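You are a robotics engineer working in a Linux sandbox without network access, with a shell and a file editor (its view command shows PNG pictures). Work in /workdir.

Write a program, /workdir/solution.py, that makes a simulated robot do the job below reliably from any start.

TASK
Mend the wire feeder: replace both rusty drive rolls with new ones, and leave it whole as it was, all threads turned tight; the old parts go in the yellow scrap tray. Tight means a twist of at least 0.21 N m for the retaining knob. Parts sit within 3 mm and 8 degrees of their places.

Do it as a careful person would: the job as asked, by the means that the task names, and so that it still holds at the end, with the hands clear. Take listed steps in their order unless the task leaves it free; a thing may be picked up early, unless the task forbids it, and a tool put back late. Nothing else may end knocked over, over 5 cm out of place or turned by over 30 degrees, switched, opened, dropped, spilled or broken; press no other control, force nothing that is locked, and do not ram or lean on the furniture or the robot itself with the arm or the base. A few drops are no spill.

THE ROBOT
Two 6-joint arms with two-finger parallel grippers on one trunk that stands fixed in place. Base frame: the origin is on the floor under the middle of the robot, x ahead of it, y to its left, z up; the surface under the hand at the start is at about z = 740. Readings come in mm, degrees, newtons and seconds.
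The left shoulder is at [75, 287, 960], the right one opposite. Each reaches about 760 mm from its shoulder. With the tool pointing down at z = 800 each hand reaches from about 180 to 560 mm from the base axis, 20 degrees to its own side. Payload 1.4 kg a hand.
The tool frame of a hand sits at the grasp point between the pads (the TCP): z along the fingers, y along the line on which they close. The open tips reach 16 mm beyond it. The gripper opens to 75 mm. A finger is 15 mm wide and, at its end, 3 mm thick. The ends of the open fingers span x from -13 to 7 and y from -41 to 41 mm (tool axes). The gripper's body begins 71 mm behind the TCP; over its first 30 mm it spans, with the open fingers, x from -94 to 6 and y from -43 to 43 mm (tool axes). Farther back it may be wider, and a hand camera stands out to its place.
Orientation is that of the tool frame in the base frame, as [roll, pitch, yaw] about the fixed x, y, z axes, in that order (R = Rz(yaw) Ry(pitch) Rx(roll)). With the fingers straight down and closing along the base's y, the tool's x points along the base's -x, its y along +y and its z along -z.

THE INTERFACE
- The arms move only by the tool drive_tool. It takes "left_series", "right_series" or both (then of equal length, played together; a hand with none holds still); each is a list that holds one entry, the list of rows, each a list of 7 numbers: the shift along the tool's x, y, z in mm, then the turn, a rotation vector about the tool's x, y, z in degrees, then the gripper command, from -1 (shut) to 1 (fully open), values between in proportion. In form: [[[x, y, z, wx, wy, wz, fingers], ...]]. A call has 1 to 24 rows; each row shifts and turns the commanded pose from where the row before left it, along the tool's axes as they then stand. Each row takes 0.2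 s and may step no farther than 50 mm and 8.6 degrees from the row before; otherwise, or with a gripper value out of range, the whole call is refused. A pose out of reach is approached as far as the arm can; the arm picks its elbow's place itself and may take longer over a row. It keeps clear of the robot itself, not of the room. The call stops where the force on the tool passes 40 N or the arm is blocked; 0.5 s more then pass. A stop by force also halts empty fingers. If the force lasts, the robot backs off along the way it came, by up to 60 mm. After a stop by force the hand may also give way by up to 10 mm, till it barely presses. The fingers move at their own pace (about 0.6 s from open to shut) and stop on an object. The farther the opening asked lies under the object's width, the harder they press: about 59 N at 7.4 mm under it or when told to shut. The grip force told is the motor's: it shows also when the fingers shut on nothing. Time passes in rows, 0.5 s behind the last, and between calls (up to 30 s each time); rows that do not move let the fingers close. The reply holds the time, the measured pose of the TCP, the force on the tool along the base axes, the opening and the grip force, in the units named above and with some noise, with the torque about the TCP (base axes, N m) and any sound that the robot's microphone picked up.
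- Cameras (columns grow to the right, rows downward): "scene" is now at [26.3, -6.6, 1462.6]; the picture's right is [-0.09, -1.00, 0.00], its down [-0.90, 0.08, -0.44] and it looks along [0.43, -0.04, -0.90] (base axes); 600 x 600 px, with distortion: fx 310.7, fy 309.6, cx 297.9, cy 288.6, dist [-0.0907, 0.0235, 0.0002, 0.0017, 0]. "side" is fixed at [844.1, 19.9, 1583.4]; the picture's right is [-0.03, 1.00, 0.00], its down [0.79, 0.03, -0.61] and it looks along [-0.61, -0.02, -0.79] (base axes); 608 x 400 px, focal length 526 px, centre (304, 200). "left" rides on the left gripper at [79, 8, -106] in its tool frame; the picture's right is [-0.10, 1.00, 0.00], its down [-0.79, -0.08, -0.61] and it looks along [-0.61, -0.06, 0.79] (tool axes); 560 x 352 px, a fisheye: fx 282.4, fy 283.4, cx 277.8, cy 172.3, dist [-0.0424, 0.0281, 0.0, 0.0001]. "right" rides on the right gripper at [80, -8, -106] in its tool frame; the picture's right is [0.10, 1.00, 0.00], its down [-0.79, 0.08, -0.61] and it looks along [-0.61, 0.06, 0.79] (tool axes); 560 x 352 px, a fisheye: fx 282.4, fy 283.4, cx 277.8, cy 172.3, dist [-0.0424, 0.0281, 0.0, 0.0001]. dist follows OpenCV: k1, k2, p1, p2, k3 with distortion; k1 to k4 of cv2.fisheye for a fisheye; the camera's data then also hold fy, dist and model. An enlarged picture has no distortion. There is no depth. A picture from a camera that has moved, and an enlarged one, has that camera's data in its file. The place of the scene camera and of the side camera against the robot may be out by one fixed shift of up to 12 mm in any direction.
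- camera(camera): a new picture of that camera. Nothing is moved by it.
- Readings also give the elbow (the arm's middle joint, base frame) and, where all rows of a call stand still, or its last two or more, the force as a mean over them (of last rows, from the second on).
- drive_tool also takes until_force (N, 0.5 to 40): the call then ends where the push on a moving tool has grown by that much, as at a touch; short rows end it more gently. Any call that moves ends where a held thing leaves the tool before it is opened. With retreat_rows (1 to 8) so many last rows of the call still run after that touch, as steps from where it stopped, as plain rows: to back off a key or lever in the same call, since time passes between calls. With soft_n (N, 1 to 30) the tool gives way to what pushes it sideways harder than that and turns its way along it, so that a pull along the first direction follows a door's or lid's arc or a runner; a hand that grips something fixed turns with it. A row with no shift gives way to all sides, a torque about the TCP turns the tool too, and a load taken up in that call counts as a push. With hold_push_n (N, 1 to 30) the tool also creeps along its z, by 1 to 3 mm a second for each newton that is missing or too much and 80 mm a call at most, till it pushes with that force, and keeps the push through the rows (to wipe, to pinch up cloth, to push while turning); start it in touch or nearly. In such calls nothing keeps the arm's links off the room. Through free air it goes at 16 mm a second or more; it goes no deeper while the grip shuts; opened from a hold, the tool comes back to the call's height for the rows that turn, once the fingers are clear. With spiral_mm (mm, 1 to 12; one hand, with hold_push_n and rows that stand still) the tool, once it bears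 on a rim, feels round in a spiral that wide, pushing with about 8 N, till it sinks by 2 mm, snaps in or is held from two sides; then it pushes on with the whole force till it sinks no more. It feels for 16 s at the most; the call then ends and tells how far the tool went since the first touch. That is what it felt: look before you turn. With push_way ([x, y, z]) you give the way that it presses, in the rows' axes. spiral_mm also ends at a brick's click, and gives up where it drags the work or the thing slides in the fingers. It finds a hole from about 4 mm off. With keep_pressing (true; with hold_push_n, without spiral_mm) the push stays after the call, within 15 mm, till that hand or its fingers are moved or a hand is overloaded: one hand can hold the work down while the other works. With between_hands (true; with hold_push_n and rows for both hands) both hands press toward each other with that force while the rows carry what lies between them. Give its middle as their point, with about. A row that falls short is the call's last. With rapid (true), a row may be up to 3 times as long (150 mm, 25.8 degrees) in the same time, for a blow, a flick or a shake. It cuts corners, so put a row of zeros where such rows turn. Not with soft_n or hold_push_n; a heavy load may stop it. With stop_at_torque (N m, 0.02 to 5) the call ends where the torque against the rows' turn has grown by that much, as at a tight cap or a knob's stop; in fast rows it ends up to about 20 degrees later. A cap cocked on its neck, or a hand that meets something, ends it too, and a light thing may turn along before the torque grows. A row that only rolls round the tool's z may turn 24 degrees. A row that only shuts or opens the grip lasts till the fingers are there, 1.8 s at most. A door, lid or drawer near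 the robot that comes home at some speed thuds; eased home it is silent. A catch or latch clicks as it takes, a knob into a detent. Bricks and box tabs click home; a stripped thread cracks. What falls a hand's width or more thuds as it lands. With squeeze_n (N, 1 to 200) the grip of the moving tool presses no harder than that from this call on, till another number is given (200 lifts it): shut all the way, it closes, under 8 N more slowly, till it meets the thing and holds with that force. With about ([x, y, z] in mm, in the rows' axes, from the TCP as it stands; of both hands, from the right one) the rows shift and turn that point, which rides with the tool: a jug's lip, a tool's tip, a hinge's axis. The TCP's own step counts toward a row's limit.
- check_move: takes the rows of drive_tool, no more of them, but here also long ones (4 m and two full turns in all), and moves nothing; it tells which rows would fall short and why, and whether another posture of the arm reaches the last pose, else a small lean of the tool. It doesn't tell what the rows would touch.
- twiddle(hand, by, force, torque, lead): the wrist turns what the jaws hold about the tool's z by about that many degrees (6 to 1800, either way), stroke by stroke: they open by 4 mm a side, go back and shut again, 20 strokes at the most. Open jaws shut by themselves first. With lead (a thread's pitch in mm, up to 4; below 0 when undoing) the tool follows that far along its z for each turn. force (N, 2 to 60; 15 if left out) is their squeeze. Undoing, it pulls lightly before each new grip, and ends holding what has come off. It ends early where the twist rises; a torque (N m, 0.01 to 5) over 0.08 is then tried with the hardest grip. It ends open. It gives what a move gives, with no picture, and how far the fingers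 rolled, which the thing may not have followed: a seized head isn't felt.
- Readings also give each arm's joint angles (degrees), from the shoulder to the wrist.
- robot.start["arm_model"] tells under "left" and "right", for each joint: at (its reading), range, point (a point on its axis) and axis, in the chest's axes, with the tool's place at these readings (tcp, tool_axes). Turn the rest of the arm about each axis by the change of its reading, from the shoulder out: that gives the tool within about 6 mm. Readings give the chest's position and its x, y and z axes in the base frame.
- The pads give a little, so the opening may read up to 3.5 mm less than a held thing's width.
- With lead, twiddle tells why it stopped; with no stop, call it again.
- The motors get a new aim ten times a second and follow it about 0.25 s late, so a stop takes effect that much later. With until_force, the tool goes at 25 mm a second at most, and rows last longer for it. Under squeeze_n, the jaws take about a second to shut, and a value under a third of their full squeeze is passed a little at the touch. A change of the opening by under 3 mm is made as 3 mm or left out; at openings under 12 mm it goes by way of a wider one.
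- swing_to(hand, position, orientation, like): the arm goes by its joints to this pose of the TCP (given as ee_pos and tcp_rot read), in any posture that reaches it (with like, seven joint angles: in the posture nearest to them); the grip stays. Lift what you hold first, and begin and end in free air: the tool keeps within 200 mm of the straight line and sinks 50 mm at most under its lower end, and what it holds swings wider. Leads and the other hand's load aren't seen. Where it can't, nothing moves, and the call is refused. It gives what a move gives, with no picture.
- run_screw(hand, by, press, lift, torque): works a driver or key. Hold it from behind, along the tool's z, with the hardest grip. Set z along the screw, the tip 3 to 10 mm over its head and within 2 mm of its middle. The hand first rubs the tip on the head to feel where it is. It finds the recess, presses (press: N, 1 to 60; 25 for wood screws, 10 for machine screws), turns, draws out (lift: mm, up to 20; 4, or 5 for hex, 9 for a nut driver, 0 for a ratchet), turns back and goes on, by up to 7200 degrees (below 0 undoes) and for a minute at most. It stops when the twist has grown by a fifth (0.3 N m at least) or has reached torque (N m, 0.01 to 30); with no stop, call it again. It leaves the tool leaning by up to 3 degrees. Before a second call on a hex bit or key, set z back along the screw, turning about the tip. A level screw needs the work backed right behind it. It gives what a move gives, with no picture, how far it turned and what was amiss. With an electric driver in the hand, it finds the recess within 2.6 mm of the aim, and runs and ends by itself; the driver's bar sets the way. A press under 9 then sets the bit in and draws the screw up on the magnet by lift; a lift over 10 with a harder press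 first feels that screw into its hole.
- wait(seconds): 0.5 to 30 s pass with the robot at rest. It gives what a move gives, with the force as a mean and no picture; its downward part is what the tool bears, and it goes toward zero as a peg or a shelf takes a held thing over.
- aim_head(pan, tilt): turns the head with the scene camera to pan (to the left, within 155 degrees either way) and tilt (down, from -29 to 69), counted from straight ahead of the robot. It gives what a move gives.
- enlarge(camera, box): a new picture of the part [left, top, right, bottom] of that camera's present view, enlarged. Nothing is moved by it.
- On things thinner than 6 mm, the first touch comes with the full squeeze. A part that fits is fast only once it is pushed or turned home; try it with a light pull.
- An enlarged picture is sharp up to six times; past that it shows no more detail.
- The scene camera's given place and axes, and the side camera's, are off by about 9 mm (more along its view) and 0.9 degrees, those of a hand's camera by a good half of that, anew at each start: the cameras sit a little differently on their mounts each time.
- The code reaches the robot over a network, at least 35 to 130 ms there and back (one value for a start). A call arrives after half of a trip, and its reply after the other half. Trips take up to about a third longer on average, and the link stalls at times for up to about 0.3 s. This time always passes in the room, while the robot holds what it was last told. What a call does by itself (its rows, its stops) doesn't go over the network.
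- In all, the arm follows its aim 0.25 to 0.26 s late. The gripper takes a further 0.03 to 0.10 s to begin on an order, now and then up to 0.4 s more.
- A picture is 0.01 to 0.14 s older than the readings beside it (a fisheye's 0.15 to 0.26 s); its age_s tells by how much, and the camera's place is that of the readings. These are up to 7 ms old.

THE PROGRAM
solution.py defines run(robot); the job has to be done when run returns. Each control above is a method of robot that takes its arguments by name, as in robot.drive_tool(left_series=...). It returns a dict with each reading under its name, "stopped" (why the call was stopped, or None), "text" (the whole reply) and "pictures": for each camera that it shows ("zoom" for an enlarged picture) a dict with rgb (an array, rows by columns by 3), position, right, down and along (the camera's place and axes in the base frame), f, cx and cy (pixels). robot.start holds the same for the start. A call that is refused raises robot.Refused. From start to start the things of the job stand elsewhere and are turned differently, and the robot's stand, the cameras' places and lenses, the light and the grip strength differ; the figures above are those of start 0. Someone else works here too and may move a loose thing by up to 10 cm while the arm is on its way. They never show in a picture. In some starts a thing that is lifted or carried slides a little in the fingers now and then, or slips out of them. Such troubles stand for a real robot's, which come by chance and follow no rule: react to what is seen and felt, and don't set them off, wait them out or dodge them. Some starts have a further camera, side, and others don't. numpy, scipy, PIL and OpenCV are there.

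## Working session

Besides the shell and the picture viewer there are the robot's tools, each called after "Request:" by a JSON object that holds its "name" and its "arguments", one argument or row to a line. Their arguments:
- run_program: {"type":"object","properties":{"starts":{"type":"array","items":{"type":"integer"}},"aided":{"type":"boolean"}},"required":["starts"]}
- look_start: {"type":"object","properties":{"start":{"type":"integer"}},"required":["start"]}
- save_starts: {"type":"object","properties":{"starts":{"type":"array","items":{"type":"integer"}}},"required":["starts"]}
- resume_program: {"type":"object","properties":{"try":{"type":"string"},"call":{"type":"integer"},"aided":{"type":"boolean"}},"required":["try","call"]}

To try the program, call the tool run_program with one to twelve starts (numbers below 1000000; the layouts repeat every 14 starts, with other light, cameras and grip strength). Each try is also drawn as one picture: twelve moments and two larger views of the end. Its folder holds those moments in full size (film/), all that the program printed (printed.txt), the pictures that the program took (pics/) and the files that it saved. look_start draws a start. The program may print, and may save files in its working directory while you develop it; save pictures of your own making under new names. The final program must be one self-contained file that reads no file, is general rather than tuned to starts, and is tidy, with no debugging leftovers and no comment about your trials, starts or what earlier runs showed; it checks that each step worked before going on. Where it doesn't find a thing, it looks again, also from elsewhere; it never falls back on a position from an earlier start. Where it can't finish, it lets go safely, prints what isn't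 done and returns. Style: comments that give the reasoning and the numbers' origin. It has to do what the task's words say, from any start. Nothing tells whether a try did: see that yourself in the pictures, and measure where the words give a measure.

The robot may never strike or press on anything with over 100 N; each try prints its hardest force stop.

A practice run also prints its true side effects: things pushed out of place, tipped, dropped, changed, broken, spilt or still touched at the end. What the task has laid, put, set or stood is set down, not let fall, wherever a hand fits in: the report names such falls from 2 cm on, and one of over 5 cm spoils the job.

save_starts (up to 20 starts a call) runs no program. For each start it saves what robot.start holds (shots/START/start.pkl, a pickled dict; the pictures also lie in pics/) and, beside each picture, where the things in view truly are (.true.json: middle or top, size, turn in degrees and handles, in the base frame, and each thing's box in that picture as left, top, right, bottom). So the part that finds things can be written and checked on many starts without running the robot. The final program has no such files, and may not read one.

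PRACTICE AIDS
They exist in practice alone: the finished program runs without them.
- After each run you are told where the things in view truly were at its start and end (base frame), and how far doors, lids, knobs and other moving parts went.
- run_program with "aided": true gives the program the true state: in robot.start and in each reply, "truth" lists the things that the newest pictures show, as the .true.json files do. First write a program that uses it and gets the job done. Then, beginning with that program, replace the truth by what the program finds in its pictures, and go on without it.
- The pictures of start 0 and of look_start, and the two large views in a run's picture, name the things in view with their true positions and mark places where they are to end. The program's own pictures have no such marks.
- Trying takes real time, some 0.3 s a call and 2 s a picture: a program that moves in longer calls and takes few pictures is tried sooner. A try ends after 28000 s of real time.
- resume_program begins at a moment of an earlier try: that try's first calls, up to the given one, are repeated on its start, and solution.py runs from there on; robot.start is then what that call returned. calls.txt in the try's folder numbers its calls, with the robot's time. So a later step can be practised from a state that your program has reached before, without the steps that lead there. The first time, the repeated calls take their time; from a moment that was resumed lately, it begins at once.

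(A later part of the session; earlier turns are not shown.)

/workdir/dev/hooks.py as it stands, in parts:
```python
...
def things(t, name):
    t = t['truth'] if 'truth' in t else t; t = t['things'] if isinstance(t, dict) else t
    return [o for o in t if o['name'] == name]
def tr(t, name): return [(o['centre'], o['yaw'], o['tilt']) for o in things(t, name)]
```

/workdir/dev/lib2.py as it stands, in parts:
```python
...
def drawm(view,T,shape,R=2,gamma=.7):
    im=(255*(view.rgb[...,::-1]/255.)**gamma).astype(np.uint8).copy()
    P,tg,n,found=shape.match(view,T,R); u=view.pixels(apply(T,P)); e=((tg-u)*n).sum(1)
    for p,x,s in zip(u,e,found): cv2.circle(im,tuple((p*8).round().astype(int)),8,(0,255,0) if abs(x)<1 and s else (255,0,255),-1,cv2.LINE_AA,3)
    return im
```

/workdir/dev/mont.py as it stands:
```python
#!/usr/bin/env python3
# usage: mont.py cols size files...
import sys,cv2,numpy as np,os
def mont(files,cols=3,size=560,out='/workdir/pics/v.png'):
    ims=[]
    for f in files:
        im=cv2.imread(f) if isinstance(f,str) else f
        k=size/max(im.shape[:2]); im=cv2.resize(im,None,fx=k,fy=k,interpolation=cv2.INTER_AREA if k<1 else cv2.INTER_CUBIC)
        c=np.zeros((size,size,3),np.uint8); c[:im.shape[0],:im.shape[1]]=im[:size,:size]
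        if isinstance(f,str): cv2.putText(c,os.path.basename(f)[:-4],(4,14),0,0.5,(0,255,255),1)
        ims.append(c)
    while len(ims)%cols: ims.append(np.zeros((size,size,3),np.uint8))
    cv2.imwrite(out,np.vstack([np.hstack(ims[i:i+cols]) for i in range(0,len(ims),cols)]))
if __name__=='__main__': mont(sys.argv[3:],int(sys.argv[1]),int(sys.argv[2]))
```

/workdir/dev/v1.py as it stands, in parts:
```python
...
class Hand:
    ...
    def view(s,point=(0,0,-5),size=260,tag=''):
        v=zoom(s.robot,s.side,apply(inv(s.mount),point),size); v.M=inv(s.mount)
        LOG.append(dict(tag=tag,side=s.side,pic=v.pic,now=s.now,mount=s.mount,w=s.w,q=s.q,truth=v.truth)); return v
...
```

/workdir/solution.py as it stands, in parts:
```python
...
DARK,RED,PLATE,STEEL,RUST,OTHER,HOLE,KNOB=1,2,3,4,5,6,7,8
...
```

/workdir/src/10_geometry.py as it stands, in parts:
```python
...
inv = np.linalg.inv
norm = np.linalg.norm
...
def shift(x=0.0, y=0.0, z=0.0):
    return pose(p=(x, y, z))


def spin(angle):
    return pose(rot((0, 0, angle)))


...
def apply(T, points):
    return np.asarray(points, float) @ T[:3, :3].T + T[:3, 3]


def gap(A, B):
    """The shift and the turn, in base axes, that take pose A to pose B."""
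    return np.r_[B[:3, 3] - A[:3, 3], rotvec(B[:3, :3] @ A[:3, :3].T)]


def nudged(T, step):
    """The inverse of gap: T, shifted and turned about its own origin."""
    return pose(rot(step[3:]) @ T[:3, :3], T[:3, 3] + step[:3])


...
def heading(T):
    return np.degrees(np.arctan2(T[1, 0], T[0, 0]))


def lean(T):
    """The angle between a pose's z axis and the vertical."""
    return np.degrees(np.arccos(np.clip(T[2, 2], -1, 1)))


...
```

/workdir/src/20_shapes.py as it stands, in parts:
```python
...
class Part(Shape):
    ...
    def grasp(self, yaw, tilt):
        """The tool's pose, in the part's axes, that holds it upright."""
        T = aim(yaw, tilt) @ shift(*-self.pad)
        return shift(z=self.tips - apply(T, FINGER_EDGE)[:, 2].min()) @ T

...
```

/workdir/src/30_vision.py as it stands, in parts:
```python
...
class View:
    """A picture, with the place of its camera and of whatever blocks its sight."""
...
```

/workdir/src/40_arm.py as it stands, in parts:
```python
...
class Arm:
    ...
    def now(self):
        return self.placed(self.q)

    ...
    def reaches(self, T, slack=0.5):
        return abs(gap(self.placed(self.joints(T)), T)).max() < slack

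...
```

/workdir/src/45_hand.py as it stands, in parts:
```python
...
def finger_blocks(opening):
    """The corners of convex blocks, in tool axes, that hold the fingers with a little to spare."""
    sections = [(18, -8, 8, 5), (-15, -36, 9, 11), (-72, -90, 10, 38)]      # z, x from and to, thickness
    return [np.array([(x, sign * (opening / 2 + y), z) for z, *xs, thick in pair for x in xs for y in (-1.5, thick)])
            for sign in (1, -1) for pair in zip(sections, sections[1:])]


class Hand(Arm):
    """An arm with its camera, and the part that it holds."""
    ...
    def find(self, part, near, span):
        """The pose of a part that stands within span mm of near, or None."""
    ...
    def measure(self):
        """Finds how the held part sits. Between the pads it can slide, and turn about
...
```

```bash
cd /workdir; cat dev/hooks.py dev/lib2.py dev/e4.py dev/t11.py
```

```text
# ======================= development only =======================
import pickle, os, time
np.set_printoptions(precision=2, suppress=True, linewidth=220)
class Tap:
    """Logs every call; replays the first calls of an earlier log."""
    def __init__(s, robot, replay=None, upto=0):
        s.robot = robot; s.Refused = getattr(robot, 'Refused', RuntimeError); s.old = []; s.n = 0
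        s.f = open('calls.pkl', 'wb') if robot is not None else None
        if replay:
            s.old = load_calls(replay); s.start = s.old[0][2]; s.old = s.old[1:upto + 1]
        else: s.start = robot.start
        s.keep('start', {}, s.start); s.last = s.start
    def keep(s, name, kw, r):
        if s.f is None: return
        r = dict(r); r['pictures'] = {k: dict(p, rgb=cv2.imencode('.png', np.asarray(p['rgb']))[1].tobytes()) for k, p in r.get('pictures', {}).items()}
        pickle.dump((name, kw, r), s.f); s.f.flush()
    def __getattr__(s, name):
        def call(**kw):
            if s.n < len(s.old):
                n0, kw0, r = s.old[s.n]
                if n0 != name: raise RuntimeError(f'replay: call {s.n + 1} was {n0}, now {name}')
                if name == 'drive_tool':
                    for side, arm in ARMS.items():
                        k = side + '_series'
                        if k in kw:
                            for row in kw[k][0][::-1]: arm.command = arm.command @ inv(pose(rot(row[3:6]), row[:3]))
                            for row in kw0[k][0]: arm.command = arm.command @ pose(rot(row[3:6]), row[:3])
                kw = kw0
            elif s.robot is None: raise EOFError
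            else: r = getattr(s.robot, name)(**kw)
            s.n += 1; s.keep(name, kw, r); s.last = r
            if r.get('truth'): s.truth = r['truth']
            if 'time' in r: s.t = r['time']
            if r.get('stopped'): print(f'   [{s.n}] STOP', r['stopped'])
            for k in r:
                if 'sound' in k or 'heard' in k: print(f'   [{s.n}] SOUND', r[k])
            return r
        return call
def load_calls(path):
    out = []
    with open(path if path.endswith('.pkl') else f'/workdir/runs/{path}/calls.pkl', 'rb') as f:
        while True:
            try: n, kw, r = pickle.load(f)
            except (EOFError, pickle.UnpicklingError): break
            for p in r['pictures'].values(): p['rgb'] = cv2.imdecode(np.frombuffer(p['rgb'], np.uint8), 1)
            out.append((n, kw, r))
    return out
ARMS = {}
_init = Arm.__init__
def _arm_init(s, robot, side): _init(s, robot, side); ARMS[side] = s
Arm.__init__ = _arm_init
def show(a, tag=''):
    print(f'[{a.robot.n}] {tag:8s} t={a.robot.__dict__.get("t",0):.1f} now', a.now[:3, 3], 'lag', gap(a.reading, a.command), 'F', a.force, 'T', a.torque, 'w', a.width)
def things(t, name):
    t = t['truth'] if 'truth' in t else t; t = t['things'] if isinstance(t, dict) else t
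    return [o for o in t if o['name'] == name]
def tr(t, name): return [(o['centre'], o['yaw'], o['tilt']) for o in things(t, name)]
import sys,os,glob,pickle,time; sys.path.insert(0,'/workdir/dev')
from mont import mont
for f in sorted(glob.glob('/workdir/src/*.py')): exec(compile(open(f).read(),f,'exec'))
exec(compile(open('/workdir/dev/hooks.py').read(),'/workdir/dev/hooks.py','exec'))
def drawm(view,T,shape,R=2,gamma=.7):
    im=(255*(view.rgb[...,::-1]/255.)**gamma).astype(np.uint8).copy()
    P,tg,n,found=shape.match(view,T,R); u=view.pixels(apply(T,P)); e=((tg-u)*n).sum(1)
    for p,x,s in zip(u,e,found): cv2.circle(im,tuple((p*8).round().astype(int)),8,(0,255,0) if abs(x)<1 and s else (255,0,255),-1,cv2.LINE_AA,3)
    return im
def camera_pose(p): return squared([p['right'],p['down'],p['along']],p['position'])
def look(a,point=(0,0,-5),size=260,tag='',**kw):
    v=zoom(a.robot,a.side,apply(inv(a.mount),point),size); v.M=inv(a.mount)
    LOG.append(dict(tag=tag,side=a.side,pic=v.pic,now=a.now,mount=a.mount,w=a.width,q=a.q,truth=v.truth,n=a.robot.n,**kw)); return v
def calibrate(s):
    vs=[]
    for w in (68,36):
        s.play([None]*3,w); vs.append((zoom(s.robot,s.side,[0,.14,1],200),s.width))
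    M0=inv(s.mount); x=np.zeros(6); PR=np.array([4,4,7,.35,.35,.35]); Mof=lambda x:pose(rot(x[3:]),x[:3])@M0
    for R in [45,40,30,20,15,10,8,6,4,3,2,2]:
        sig=max(R/2.5,.6); H=np.diag(1/PR**2); b=-x/PR**2; rs=[]
        for v,w in vs:
            P,D=fsamples(w); u,n=normals(v,Mof(x),P,D); k=(u>4).all(1)&(u<555).all(1); P,u,n=P[k],u[k],n[k]
            r,st=search(v,u,n,np.zeros(len(u),int),np.ones(len(u)),R)
            J=np.array([((v.px(apply(Mof(x+.01*e),P))-u)*n).sum(1)/.01 for e in np.eye(6)]).T
            W=(st>0)/(1+(r/sig)**2)**2/sig**2; H=H+J.T@(W[:,None]*J); b=b+J.T@(W*r); rs.append((abs(r)<1)&(st>0))
        x+=np.linalg.solve(H,b)
    s.mount=inv(Mof(x)); print('mount',s.side,x,np.concatenate(rs).mean())
def fix(s,Tf,parts,hulls=(),wide=False,tag='',size=280,point=(20,0,30),learn=True,**kw):
    v=look(s,point,size,tag,**kw); T=v.M@inv(s.now)@Tf; H=[apply(v.M,h) for h in [*fingers(s.width),*hulls]]
    if wide: T=coarse(v,T,parts,H)
    T,m,r,good=track(v,T,parts,H,(14,10,7,5,3,2,2) if wide else (8,6,4,3,2,2)); new=Tf@inv(T)@v.M
    print('   fix',tag,len(r),good.mean().round(2),gap(s.now,new))
    if learn: s.learn(new)
    LOG[-1].update(now=s.now,Tf=Tf); return v
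GK=shift(3,0,-8); GR=shift(1.5,0,-10.5)
def arc(L,K,a0,a1,z0,z1,tilt,off=np.zeros(3)):
    n=int(np.ceil(abs(a1-a0)/23)); return L.rows(L.through([shift(*off)@K@shift(z=z0+(z1-z0)*i/n)@aim(a0+(a1-a0)*i/n,tilt)@GK for i in range(1,n+1)]),100,25.3)
def part1(robot):
    c=np.mean([k['centre'] for k in things(robot.start,'retaining knob')],0); Tf=shift(c[0],c[1],0)
    L=Arm(robot,'left'); R=Arm(robot,'right')
    L.swing(shift(200,540,960)@aim(50,0)); R.swing(shift(200,-540,960)@aim(-50,0))
    robot.aim_head(pan=0,tilt=62); robot.camera(camera='scene'); robot.camera(camera='left')
    L.swing(shift(300,330,880)@aim(20,0)); calibrate(L)
    L.swing(shift(300,330,930)@aim(0,0),45)
    rolls=[RUST,RUST]; knobs=[1,1]; st=lambda:dict(rolls=list(rolls),knobs=list(knobs))
    k,g,tilt=0,1,10
    K=Tf@shift(0,34*g,0); A=aim(-22.5,tilt)
    L.swing(K@shift(z=900)@A@GK); fix(L,Tf,feeder(M,rolls,knobs),wide=True,**st())
    for yaw,z in ((-90,890),(45,890),(-22.5,870)):
        L.swing(K@shift(z=z)@aim(yaw,tilt)@GK); fix(L,Tf,feeder(M,rolls,knobs),**st()); look(L,apply(inv(L.now)@Tf,[0,0,810]),130,'close',**st())
    z=840; a0,a1=-22.5-90,-22.5+90; off=np.zeros(3)
    L.swing(K@shift(z=860)@aim(a0,tilt)@GK,38); L.move(K@shift(z=z)@aim(a0,tilt)@GK); L.settle(K@shift(z=z)@aim(a0,tilt)@GK,1)
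    for i in range(16):
        p0=(L.now@inv(GK))[:3,3]-K[:3,3]
        rows=arc(L,K,a0,a1,z+2,z+12,tilt); L.play([None]+rows,24,rapid=True); p1=(L.now@inv(GK))[:3,3]-K[:3,3]
        t=zoom(robot,'left',[0,0,1],100).truth if i in(0,1,5,9) or i>10 else None
        print(i,robot.t,p0,p1,'w',L.width,L.force,L.torque,gap(L.reading,L.command),tr(t,'retaining knob')[k] if t else '')
        if p1[2]-p0[2]>6: break
        if i: off+=.6*([0,0,z]-p0)
        z+=1.25/2
        L.play([None]+arc(L,K,a1,a0,z+2,z,tilt,off),38,rapid=True)
    knobs[k]=0
    L.move(K@shift(z=875)@aim(a1,tilt)@GK); L.swing(K@shift(z=875)@A@GK); show(L,'held')
    v=look(L,(-3,0,8),100,'heldknob',**st()); print(tr(v.truth,'retaining knob'),(L.now@inv(GK))[:3,3]); fix(L,Tf,feeder(M,rolls,knobs),tag='heldknobw',learn=False,**st())
    P=Tf@shift(-33,72*g,0)
    L.move(P@shift(z=875)@A@GK); look(L,(-3,0,8),100,'heldknob',**st()); L.move(P@shift(z=820)@A@GK,15); show(L,'abv'); L.move(P@shift(z=811)@A@GK,3); show(L,'dn'); look(L,(-3,0,8),100,'heldknob',**st()); L.grip(44); L.move(P@shift(z=850)@A@GK)
    v=look(L,apply(inv(L.now)@P,[0,0,810]),100,'parked',**st()); print(tr(v.truth,'retaining knob'))
    L.move(K@shift(z=870)@A@GR,opening=54); look(L,apply(inv(L.now)@P,[0,0,810]),100,'parked',**st()); fix(L,Tf,feeder(M,rolls,knobs),tag='stud',**st()); L.move(K@shift(z=840)@A@GR); look(L,apply(inv(L.now)@K,[0,0,817]),100,'studc',**st())
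    L.move(K@shift(z=817)@A@GR,10); L.settle(K@shift(z=817)@A@GR,1); L.grip(35); show(L,'roll'); look(L,(0,0,5),130,'onshaft',**st())
    for z in (835,880): L.move(K@shift(z=z)@A@GR,5 if z<850 else 25); show(L,'lift')
    rolls[k]=0; v=look(L,(0,0,5),130,'heldroll',**st()); print(tr(v.truth,'rusty drive roll'),(L.now@inv(GR))[:3,3])
    P=shift(450,380,0); L.swing(P@shift(z=880)@aim(0,tilt)@GR); look(L,(0,0,5),130,'heldroll',**st()); L.move(P@shift(z=760)@aim(0,tilt)@GR); L.move(P@shift(z=744)@aim(0,tilt)@GR,5); show(L,'dn'); L.grip(55); L.move(P@shift(z=800)@aim(0,tilt)@GR)
    v=look(L,apply(inv(L.now)@P,[0,0,746]),130,'rustytable'); print(tr(v.truth,'rusty drive roll')); L.move(P@shift(z=880)@aim(0,tilt)@GR,opening=75)
    for z,yaw,t in ((880,0,10),(870,-60,0),(870,40,10),(860,-20,25),(845,-20,10)):
        L.swing(K@shift(z=z)@aim(yaw,t)); fix(L,Tf,feeder(M,rolls,knobs),tag='bare',size=240,learn=z>865,**st()); look(L,apply(inv(L.now)@K,[0,0,815]),90,'shaft',**st())
    L.move(K@shift(z=885)@A)
    N=min(tr(robot.start,'drive roll'),key=lambda r:r[0][1]); P=shift(*N[0][:2],0); yaw=-20+wrap(N[1]+90,60); B=aim(yaw,tilt); print(N,yaw)
    for z in (885,820,775):
        (L.swing if z>880 else L.move)(P@shift(z=z)@B@GR,opening=62); look(L,apply(inv(L.now)@P,[0,0,746]),130,'newtable')
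    L.move(P@shift(z=747.5)@B@GR,10); L.settle(P@shift(z=747.5)@B@GR,1); show(L,'pick'); L.grip(34); show(L,'pick'); L.move(P@shift(z=800)@B@GR); look(L,(0,0,5),130,'heldnew'); L.move(P@shift(z=880)@B@GR)
    A=aim(-20,tilt); L.swing(K@shift(z=880)@A@GR); look(L,(0,0,5),130,'heldnew',**st()); L.move(K@shift(z=850)@A@GR); v=look(L,(0,0,5),130,'heldnew',**st()); fix(L,Tf,feeder(M,rolls,knobs),tag='heldneww',learn=False,**st())
    print(tr(v.truth,'drive roll'),(L.now@inv(GR))[:3,3]); show(L,'end')
    return L,Tf
def run(robot):
    try: part1(Tap(robot))
    finally: pickle.dump(LOG,open('log.pkl','wb'))
from lib2 import *
L=pickle.load(open('../runs/011_start9/log.pkl','rb')); W=inv(L[0]['Tf']@shift(z=740))
def feeder(l,parked):
    P=feeder_prisms()
    for k,g in enumerate((1,-1)):
        if l['rolls'][k]: P.append((circle(0,34*g,19.9),71.5,82.5,RUST))
        if l['knobs'][k]: P.append((circle(0,34*g,15.3,16),83,108,PLAIN))
    if parked: P.append((circle(-37,72,17,16),58,83,PLAIN))
    return Fixture(P,2.5)
rng=np.random.default_rng(0); ims=[]
for i,l in enumerate(L):
    if 'rolls' in l and l['pic']['f']<700:
        Mi=inv(l['mount']); v=View(l['pic'],W@l['now']@l['mount'],[apply(Mi,h) for h in finger_blocks(l['w'])]); F=feeder(l,i>10)
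        T,s=fit(v,F,inv(v.place),(8,6,4,3,2,2),(20,20,20,5,5,5)); true=inv(T); out=[]; t=time.time(); ims.append(drawm(v,T,F))
        for k in range(3):
            tool=nudged(true@Mi,np.r_[rng.normal(0,10,3)*[1,1,.6],rng.normal(0,3,3)]); v.place=tool@l['mount']; span=40
            seen,sh=search(v,F,[spin(y) for y in steps(span/5,2)],lattice(steps(span,3),steps(span,3),steps(span/2,6)),4,(20,20,20,5,5,5))
            out.append((round(sh,2),round(norm(gap(inv(seen)@v.place,true)),1)))
        print(i,l['tag'],round(l['now'][2,3]),round(s,2),gap(W@l['now'],true@Mi),np.array(out).tolist(),round((time.time()-t)/3,1))
mont(ims[:6],3,560)
```

```bash
cd /workdir; cat runs/011_start9/printed.txt | cut -c1-260 | head -80; cat dev/mont.py; ls shots/0 shots/0/pics; python3 -c "
import json;print(json.dumps(json.load(open('shots/0/pics/'+[f for f in __import__('os').listdir('shots/0/pics') if 'scene.true' in f][0])))[:3000])"
```

```text
mount left [ 0.22  2.31  2.14  0.2  -0.21  0.05] 0.9789029535864979
   fix  422 0.76 [ 0.09 -1.84  1.21 -0.3  -1.4  -4.13]
   fix  414 0.73 [ 0.69  0.46 -0.29 -0.2  -0.47  0.17]
   fix  349 0.76 [-2.21 -2.7   0.19 -0.06  0.42 -0.32]
   fix  375 0.6 [1.75 2.58 0.33 0.27 1.41 0.47]
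0 32.6 [  0.18   0.83 839.27] [  0.64   3.58 839.18] w 27.0 [-0.2 -0.6 -9.5] [ 0.06 -0.05 -0.06] [ 2.39 -2.66 16.17 -1.25 -0.54  0.34] ([345.0, 134.0, 836.0], 90.0, 0)
1 37.9 [ -1.27   0.01 841.79] [  0.31   2.78 843.47] w 26.8 [ 0.8 -0.8 -9.6] [ 0.21  0.18 -0.01] [ 2.69 -1.79 12.54 -1.1  -0.55  0.5 ] ([345.0, 134.0, 836.0], -90.0, 0)
2 43.1 [  1.39  -0.59 841.12] [  0.45   2.89 842.58] w 27.0 [ 2.2 -1.7 -9.1] [ 0.29  0.34 -0.07] [ 2.55 -1.92 14.06 -1.28 -0.33  0.56] 
3 48.3 [ -0.33   0.1  841.31] [  0.     2.58 842.67] w 27.0 [-0.6 -1.1 -9.8] [ 0.13  0.05 -0.03] [ 2.97 -1.59 14.5  -1.16 -0.48  0.42] 
4 53.3 [  0.96   0.72 843.01] [ -0.09   2.05 844.75] w 26.8 [-0.5 -1.1 -9. ] [ 0.2   0.02 -0.06] [ 3.06 -1.09 13.01 -0.77 -0.66  0.7 ] 
5 58.5 [ -0.74   0.12 843.79] [  0.21   2.39 845.37] w 26.8 [ 1.  -1.2 -8.7] [ 0.2   0.15 -0.06] [ 2.79 -1.36 13.03 -1.16 -0.54  0.63] ([345.0, 134.0, 839.0], -90.0, 0)
6 63.7 [ -0.46   0.   843.61] [  0.27   2.69 845.16] w 27.0 [-0.6 -0.3 -8.6] [ 0.12  0.02 -0.08] [ 2.7  -1.68 13.86 -1.15 -0.76  0.46] 
7 68.9 [ -0.26   0.71 843.9 ] [  0.22   2.88 845.46] w 27.0 [ 0.4 -1.5 -9.4] [ 0.33  0.38 -0.05] [ 2.73 -1.92 14.12 -0.96 -0.41  0.49] 
8 74.0 [  0.05  -0.5  844.53] [  0.7    2.59 846.26] w 27.0 [ 1.7 -1.8 -7.6] [ 0.27  0.27 -0.05] [ 2.18 -1.59 13.98 -1.06 -0.63  0.72] 
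9 79.6 [ -0.27   0.22 846.2 ] [ -0.13   2.38 847.65] w 27.0 [ 1.2 -2.5 -9.2] [ 0.27  0.27 -0.02] [ 3.04 -1.38 13.14 -0.91 -0.54  0.49] ([345.0, 134.0, 841.0], -90.0, 0)
10 84.6 [  0.13   0.35 846.88] [ -0.03   2.61 848.17] w 27.0 [ 0.5 -0.3 -9.2] [ 0.22  0.19 -0.06] [ 2.94 -1.56 13.27 -1.25 -0.5   0.37] 
11 89.8 [ -0.4   -1.51 845.83] [ -0.21   2.61 851.85] w 27.0 [ 0.2 -0.8  0.5] [0.   0.01 0.  ] [ 3.04 -1.6  10.21 -1.07 -1.    0.47] ([343.0, 133.0, 847.0], -90.0, 1)
[54] held     t=94.0 now [341.15 134.88 883.35] lag [-1.41 -0.63  1.08 -0.38 -0.3  -0.41] F [ 0.9 -0.2 -0.1] T [0.01 0.05 0.01] w 27.0
[([343.0, 134.0, 871.0], -180.0, 2), ([345.0, 66.0, 835.0], -90.0, 0)] [345.16 133.2  876.  ]
   fix heldknobw 402 0.54 [ 0.25 -0.16 -0.23  0.06  0.07  0.02]
[59] abv      t=97.6 now [305.93 173.4  825.74] lag [-0.57  1.85 -2.58 -0.05  0.22 -0.08] F [ 0.7 -0.2 -0.2] T [0.   0.02 0.01] w 26.8
[60] dn       t=99.0 now [306.55 173.49 821.25] lag [-1.2   2.31 -7.02 -0.08  0.23  0.02] F [-1.4  0.6  6.4] T [-0.05  0.   -0.01] w 26.8
[([308.0, 172.0, 810.0], -180.0, 0), ([345.0, 66.0, 835.0], -90.0, 0)]
   fix stud 377 0.52 [ 0.19 -0.48 -0.28 -0.05  0.16 -0.04]
[73] roll     t=108.3 now [340.92 135.18 826.37] lag [ 0.96 -0.06  2.49 -0.21 -0.67 -0.36] F [0.  0.4 0.7] T [-0.05  0.    0.02] w 39.1
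[75] lift     t=110.2 now [340.02 136.45 842.75] lag [ 4.47 -2.18  7.18 -0.75 -1.13 -0.12] F [ 0.1 -0.2 -1.9] T [ 0.    0.03 -0.01] w 39.1
[76] lift     t=111.3 now [341.01 136.53 888.25] lag [ 2.54 -2.27  6.75 -0.67 -0.94 -0.22] F [ 1.2  0.4 -2. ] T [ 0.01 -0.01  0.04] w 39.1
[([345.0, 134.0, 879.0], -90.0, 0), ([345.0, 66.0, 817.0], -90.0, 0)] [344.01 135.31 878.15]
[81] dn       t=117.3 now [443.55 379.9  756.66] lag [ 2.29  0.21 -6.56 -0.05 -0.32 -0.03] F [-2.7 -0.4  2.3] T [0.06 0.02 0.  ] w 39.1
[([446.0, 382.0, 746.0], -67.0, 0), ([345.0, 66.0, 817.0], -90.0, 0)]
   fix bare 316 0.48 [-2.23  1.08  0.37 -0.64 -1.35  0.14]
   fix bare 304 0.62 [ 1.97 -0.48 -1.47  0.09 -0.57 -0.16]
   fix bare 294 0.63 [-2.39 -2.42  0.51  0.5   0.29 -0.34]
   fix bare 279 0.4 [-3.36  2.99  1.63 -0.35 -1.62 -0.04]
   fix bare 265 0.46 [-2.01  0.98  1.48  0.03 -0.98 -0.03]
([387.0, 270.0, 746.0], 171.0, 0) 1.0
[114] pick     t=146.7 now [383.77 269.94 758.5 ] lag [ 0.53 -1.78 -0.88 -0.68 -0.18  0.15] F [0.3 0.8 1.1] T [-0.11  0.01 -0.02] w 61.9
[115] pick     t=148.4 now [383.66 269.44 758.39] lag [ 0.63 -1.28 -0.78 -0.37 -0.25  0.09] F [0.3 0.3 0.1] T [0.   0.02 0.01] w 39.0
   fix heldneww 331 0.54 [-0.36  0.34  1.88  0.57  0.52  0.3 ]
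[([342.0, 137.0, 845.0], 150.0, 0), ([251.0, 384.0, 746.0], 38.0, 0)] [342.29 134.66 848.14]
[123] end      t=154.4 now [339.27 135.75 858.25] lag [ 0.73  1.07 -3.01  0.17  0.19 -0.1 ] F [ 1.2  0.3 -0.3] T [0.04 0.02 0.  ] w 39.0
#!/usr/bin/env python3
# usage: mont.py cols size files...
import sys,cv2,numpy as np,os
def mont(files,cols=3,size=560,out='/workdir/pics/v.png'):
    ims=[]
    for f in files:
        im=cv2.imread(f) if isinstance(f,str) else f
        k=size/max(im.shape[:2]); im=cv2.resize(im,None,fx=k,fy=k,interpolation=cv2.INTER_AREA if k<1 else cv2.INTER_CUBIC)
        c=np.zeros((size,size,3),np.uint8); c[:im.shape[0],:im.shape[1]]=im[:size,:size]
        if isinstance(f,str): cv2.putText(c,os.path.basename(f)[:-4],(4,14),0,0.5,(0,255,255),1)
        ims.append(c)
    while len(ims)%cols: ims.append(np.zeros((size,size,3),np.uint8))
    cv2.imwrite(out,np.vstack([np.hstack(ims[i:i+cols]) for i in range(0,len(ims),cols)]))
if __name__=='__main__': mont(sys.argv[3:],int(sys.argv[1]),int(sys.argv[2]))
shots/0:
pics
start.pkl

shots/0/pics:
000_left.json
000_left.png
000_left.true.json
000_right.json
000_right.png
000_right.true.json
000_scene.json
000_scene.png
000_scene.true.json
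000_side.json
000_side.png
000_side.true.json
{"time_s": 0.0, "things": [{"name": "drive roll", "centre": [317.0, 221.0, 746.0], "size": [40.0, 40.0, 12.0], "yaw": 124.0, "tilt": 0, "foot_top_z": [740.0, 752.0], "box": [185, 310, 203, 328]}, {"name": "drive roll", "centre": [286.0, -4.0, 746.0], "size": [40.0, 40.0, 12.0], "yaw": -72.0, "tilt": 0, "foot_top_z": [740.0, 752.0], "box": [277, 316, 293, 333]}, {"name": "retaining knob", "centre": [395.0, 34.0, 835.0], "size": [29.0, 29.0, 24.0], "yaw": -90.0, "tilt": 0, "foot_top_z": [823.0, 847.0], "box": [258, 260, 271, 276]}, {"name": "retaining knob", "centre": [395.0, -34.0, 835.0], "size": [29.0, 29.0, 24.0], "yaw": -90.0, "tilt": 0, "foot_top_z": [823.0, 847.0], "box": [288, 258, 301, 274]}, {"name": "rusty drive roll", "centre": [395.0, 34.0, 817.0], "size": [40.0, 40.0, 12.0], "yaw": -90.0, "tilt": 0, "foot_top_z": [811.0, 823.0], "box": [257, 267, 274, 281]}, {"name": "rusty drive roll", "centre": [395.0, -34.0, 817.0], "size": [40.0, 40.0, 12.0], "yaw": -90.0, "tilt": 0, "foot_top_z": [811.0, 823.0], "box": [286, 265, 302, 279]}, {"name": "feeder scrap", "top": [374.0, -261.0, 744.0], "size": [144.0, 124.0], "yaw": -51.0}, {"name": "yellow scrap tray", "centre": [374.0, -261.0, 755.0], "size": [150.0, 130.0, 30.0], "yaw": -51.0, "tilt": 0, "foot_top_z": [740.0, 770.0], "box": [346, 249, 422, 321]}, {"name": "wire feeder leaflet", "centre": [640.0, 100.0, 873.0], "size": [420.0, 193.0, 265.0], "yaw": -90.0, "tilt": 0, "foot_top_z": [740.0, 1005.0], "box": [159, 118, 318, 242]}]}
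```

View /workdir/start0/pics/000_side.png

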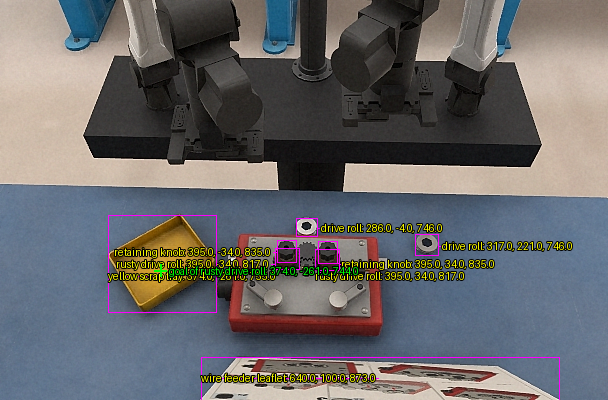

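```bash
cd /workdir; ls runs/006_start20 runs/006_start20/pics runs/007_start30/pics runs/004_start0/pics runs/002_start9/pics| head -150; cat dev/t9.py | head -60
```

```text
runs/002_start9/pics:
000_left.json
000_left.png
000_right.json
000_right.png
000_scene.json
000_scene.png
000_side.json
000_side.png
001_zoom.json
001_zoom.png
002_zoom.json
002_zoom.png
003_zoom.json
003_zoom.png
004_zoom.json
004_zoom.png
005_zoom.json
005_zoom.png
006_zoom.json
006_zoom.png
007_zoom.json
007_zoom.png
008_zoom.json
008_zoom.png
009_side.json
009_side.png
010_zoom.json
010_zoom.png
011_zoom.json
011_zoom.png

runs/004_start0/pics:
000_left.json
000_left.png
000_right.json
000_right.png
000_scene.json
000_scene.png
000_side.json
000_side.png
006_zoom.json
006_zoom.png
010_zoom.json
010_zoom.png
015_zoom.json
015_zoom.png
019_zoom.json
019_zoom.png
024_zoom.json
024_zoom.png
029_zoom.json
029_zoom.png
034_zoom.json
034_zoom.png
039_zoom.json
039_zoom.png
043_zoom.json
043_zoom.png
048_zoom.json
048_zoom.png
053_zoom.json
053_zoom.png
055_zoom.json
055_zoom.png
057_zoom.json
057_zoom.png
058_scene.json
058_scene.png
059_zoom.json
059_zoom.png
060_zoom.json
060_zoom.png

runs/006_start20:
calls.txt
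film
film.png
log.pkl
pics
printed.txt
solution.py

runs/006_start20/pics:
000_left.json
000_left.png
000_right.json
000_right.png
000_scene.json
000_scene.png
000_side.json
000_side.png
004_zoom.json
004_zoom.png
007_zoom.json
007_zoom.png
009_zoom.json
009_zoom.png
014_zoom.json
014_zoom.png
016_zoom.json
016_zoom.png
018_zoom.json
018_zoom.png

runs/007_start30/pics:
000_left.json
000_left.png
000_right.json
000_right.png
000_scene.json
000_scene.png
000_side.json
000_side.png
from ba2 import *
M,Ts=pickle.load(open('/tmp/D4.pkl','rb'))
D=[d for d in D if d['tag']!='oside']
for d,T in zip(D,Ts): d['T']=T
S=[d for d in D if d['tag'] in('20shaft','22shaft','24shaft','28shaft')]
def score(outl,z):
    sh=Shape([(outl,z-.01,z,STEEL)],1.); k=sh.face[:,2]>0; s=[]
    for d in S:
        u,n=d['v'].across(d['T']@shift(0,34,.35),sh.points[k],sh.along[k]); s.append(np.minimum(norm(slopes(d['v'].even,u,n,0)[:,1],axis=1),4).mean())
    return np.mean(s)
for name,mk,rs,zs in (('hextop',lambda r:circle(0,0,r,6,30),np.arange(9,11.1,.15),np.arange(820,824,.25)),('hexbot',lambda r:circle(0,0,r,6,30),np.arange(9,11.1,.1),[811]),('stud',lambda r:circle(0,0,r,24),np.arange(2.4,4.5,.15),np.arange(827,836,.25))):
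    A=np.array([[score(mk(r),z) for z in zs] for r in rs])
    for i in np.argsort(-A.ravel())[:6]: a,b=np.unravel_index(i,A.shape); print(name,round(rs[a],2),zs[b],A[a,b].round(2))
```

```bash
cd /workdir; python3 dev/mont.py 3 520 runs/002_start9/pics/00[1-8]_zoom.png runs/011_start9/pics/004_scene.png; ls runs/011_start9/pics | head
```

```text
000_left.json
000_left.png
000_right.json
000_right.png
000_scene.json
000_scene.png
000_side.json
000_side.png
005_scene.json
005_scene.png[ WARN:0@0.133] global loadsave.cpp:275 findDecoder imread_('runs/011_start9/pics/004_scene.png'): can't open/read file: check file path/integrity
Traceback (most recent call last):
  File "/workdir/dev/mont.py", line 14, in <module>
    if __name__=='__main__': mont(sys.argv[3:],int(sys.argv[1]),int(sys.argv[2]))
                             ~~~~^^^^^^^^^^^^^^^^^^^^^^^^^^^^^^^^^^^^^^^^^^^^^^^^
  File "/workdir/dev/mont.py", line 8, in mont
    k=size/max(im.shape[:2]); im=cv2.resize(im,None,fx=k,fy=k,interpolation=cv2.INTER_AREA if k<1 else cv2.INTER_CUBIC)
               ^^^^^^^^
AttributeError: 'NoneType' object has no attribute 'shape'
```

View /workdir/pics/v.png

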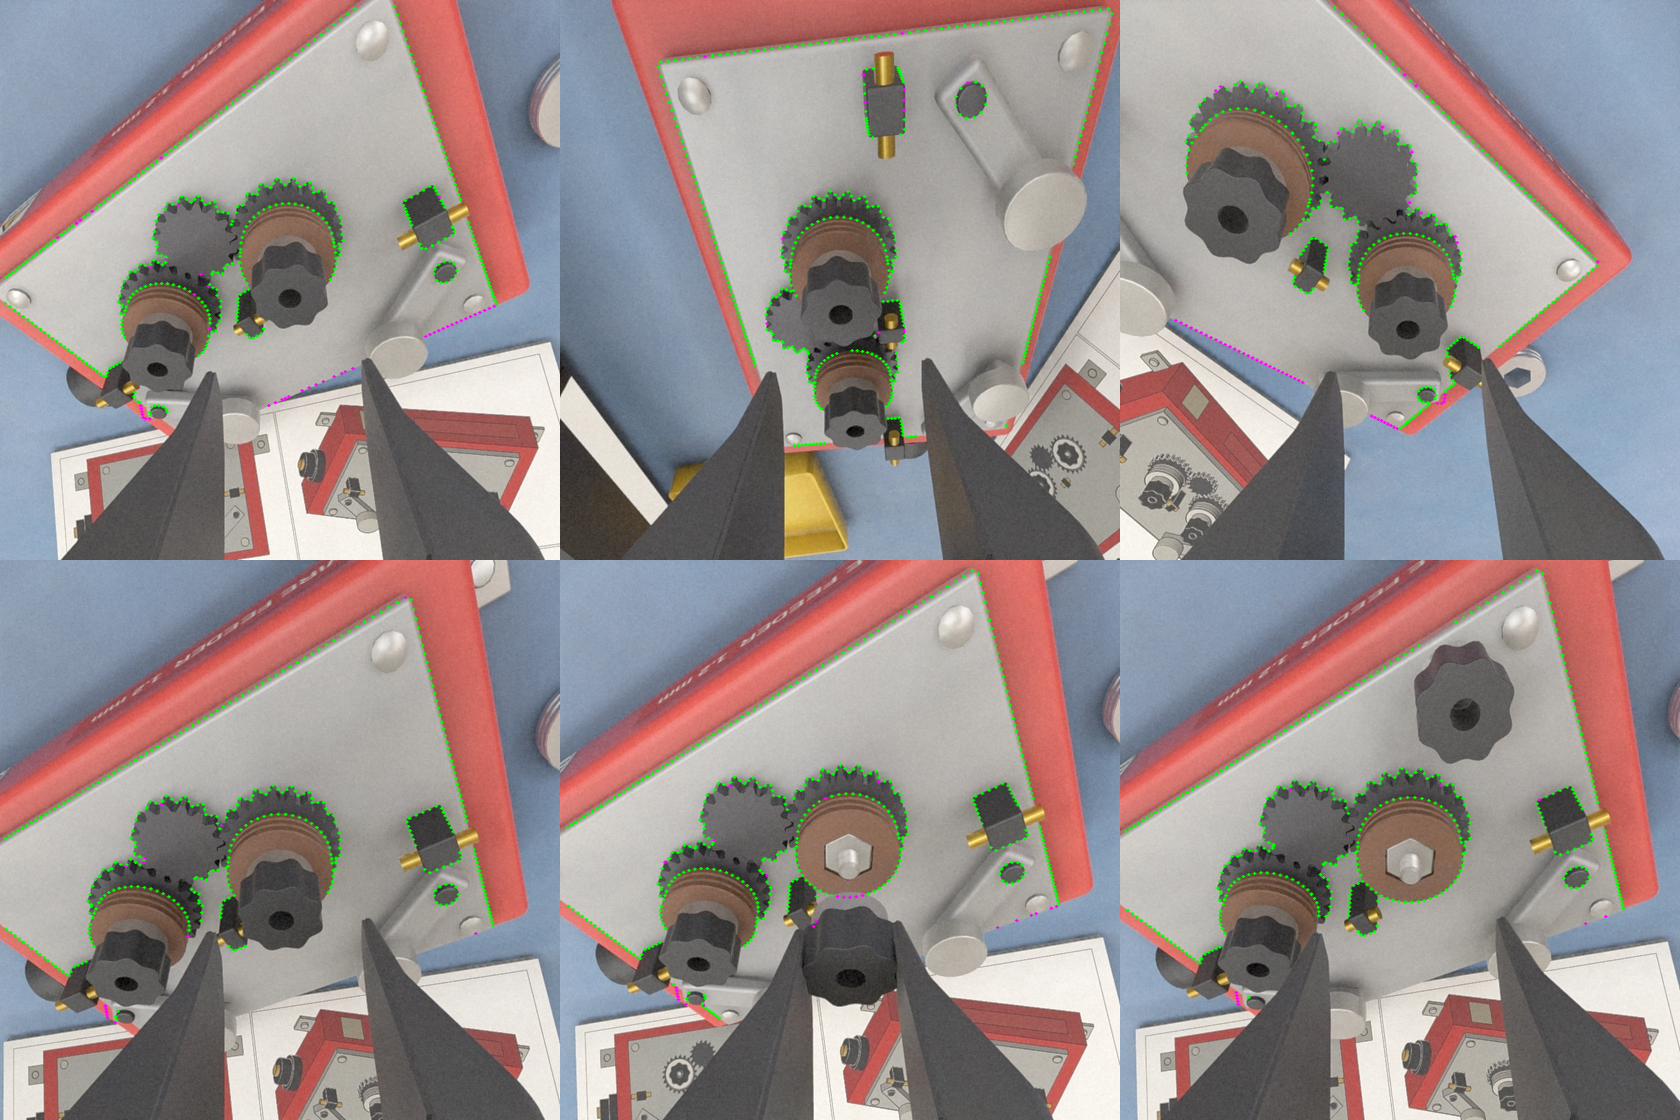

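```bash
cd /workdir; python3 dev/mont.py 3 520 runs/002_start9/pics/00[1-8]_zoom.png runs/011_start9/pics/005_scene.png
```

```text
(no output)
```

View /workdir/pics/v.png

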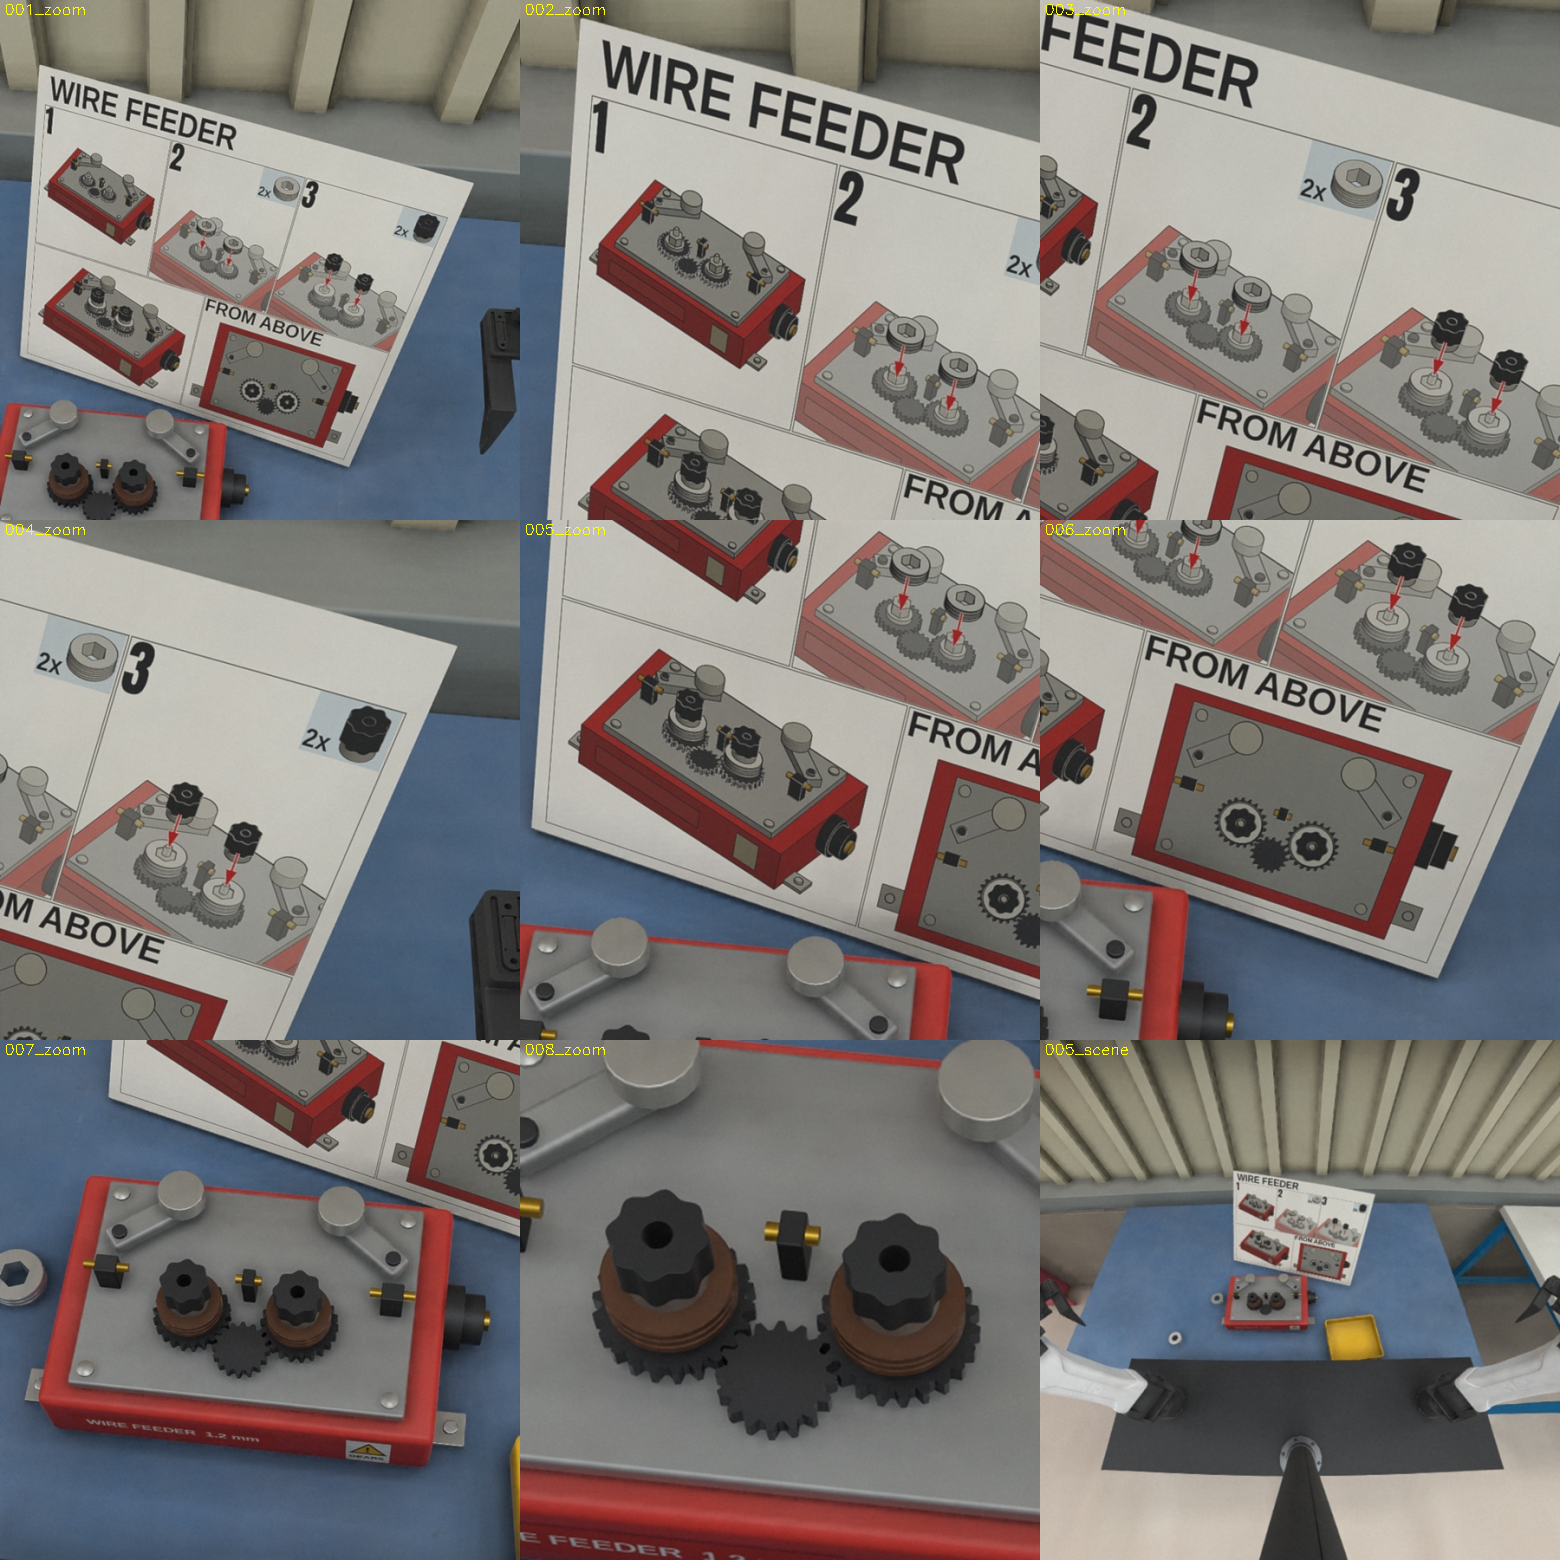

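```bash
cd /workdir/dev; cat > t12.py <<'EOF'
from lib2 import *
L=pickle.load(open('../runs/011_start9/log.pkl','rb')); W=inv(L[0]['Tf']@shift(z=740))
rng=np.random.default_rng(0); ims=[]
class R0: start=pickle.load(open('../shots/9/start.pkl','rb'))
def fake(l):
    h=Hand(R0,'left'); h.mount=l['mount']; h.width=l['w']; N=W@l['now']
    h.placed=lambda q:N
    def look(point=None,size=None,past_load=True):
        h.view=View(l['pic'],N@h.mount,[apply(inv(h.mount),b) for b in finger_blocks(h.width)] if past_load else []); return h.view
    h.look=look; return h
_s=search
def search(*a,**k):
    global last; last=_s(*a,**k); return last
for i,l in enumerate(L):
    t=l['tag']; h=fake(l); out=[]; t0=time.time()
    if t in('heldknob','heldroll','heldnew'):
        part=KNOB if t=='heldknob' else ROLL
        for k in range(3):
            h.part=part; h.load=inv(part.grasp(22.5,10)); h.load=nudged(h.load,np.r_[rng.normal(0,1.5),0,rng.normal(0,1.5),0,rng.normal(0,2),0]); ok=h.measure()
            out.append((round(last[1],2),*last[0][:3,3].round(1),*gap(inv(part.grasp(22.5,10)),last[0])[3:].round(1)))
        ims.append(drawm(h.view,inv(h.view.place)@last[0],part))
    elif t in('parked','newtable','rustytable','close','studc'):
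        part=KNOB if t in('parked','close') else ROLL
        name={'parked':'retaining knob','close':'retaining knob','newtable':'drive roll'}.get(t,'rusty drive roll')
        c=min((apply(W,o[0]) for o in tr(l['truth'],name)),key=lambda c:norm(c-h.now[:3,3]))
        for k in range(3):
            h.find(part,shift(*(c+rng.uniform(-8,8,3)*[1,1,.5])),12); T=last[0]
            out.append((round(last[1],2),*(T[:3,3]-c).round(1),round(lean(T),1),round(heading(T)%part.period,1)))
        ims.append(drawm(h.view,inv(h.view.place)@last[0],part))
    else: continue
    print(i,t,np.array(out).tolist(),round((time.time()-t0)/3,1))
mont(ims,5,330)
EOF
python3 t12.py
cat > t13.py <<'EOF'
from lib2 import *
import json
for s in range(14):
    class R0: start=pickle.load(open(f'../shots/{s}/start.pkl','rb'))
    t=json.load(open(f'../shots/{s}/pics/000_scene.true.json')); c=[(395,0),(445,0),(495,0),(445,50),(495,100),(395,50),(445,100),(345,-50),(345,0),(345,100),(395,100),(445,-100),(445,0),(445,-100)][s]
    out=[]
    for side in('left','right'):
        h=Hand(R0,side); h.base=shift(-c[0],-c[1],-740)
        for g in(1,-1):
            P=shift(0,34*g,95); sh=apply(h.base,h.chain.points[0]); b=np.degrees(np.arctan2(*(P[:2,3]-sh[:2])[::-1]))
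            zs=[z for z in range(0,100,5) if all(h.reaches(shift(z=z)@P@KNOB.grasp(b+a,10)) for a in(-95,0,95))]
            out.append(f'{side[0]}{g:+d} r={norm(P[:2,3]-sh[:2]):.0f} b={b:.0f} zmax={max(zs) if zs else None}')
    o=things(t,'wire feeder leaflet')[0]; T=shift(o['centre'][0]-c[0],o['centre'][1]-c[1])@spin(o['yaw'])
    print(s,out,apply(T,[[210,-96,0],[-210,-96,0]])[:,:2].round().tolist())
EOF
python3 t13.py
```

```text
0 ['l+1 r=428 b=-38 zmax=95', 'l-1 r=473 b=-45 zmax=80', 'r+1 r=473 b=45 zmax=80', 'r-1 r=428 b=38 zmax=95'] [[149.0, -110.0], [149.0, 310.0]]Traceback (most recent call last):
  File "/workdir/dev/t12.py", line 27, in <module>
    h.find(part,shift(*(c+rng.uniform(-8,8,3)*[1,1,.5])),12); T=last[0]
                                                                ^^^^
NameError: name 'last' is not defined. Did you mean: 'list'?
Traceback (most recent call last):
  File "/workdir/dev/t13.py", line 13, in <module>
    o=things(t,'wire feeder leaflet')[0]; T=shift(o['centre'][0]-c[0],o['centre'][1]-c[1])@spin(o['yaw'])
      ~~~~~~~~~~~~~~~~~~~~~~~~~~~~~~~^^^
IndexError: list index out of range
```

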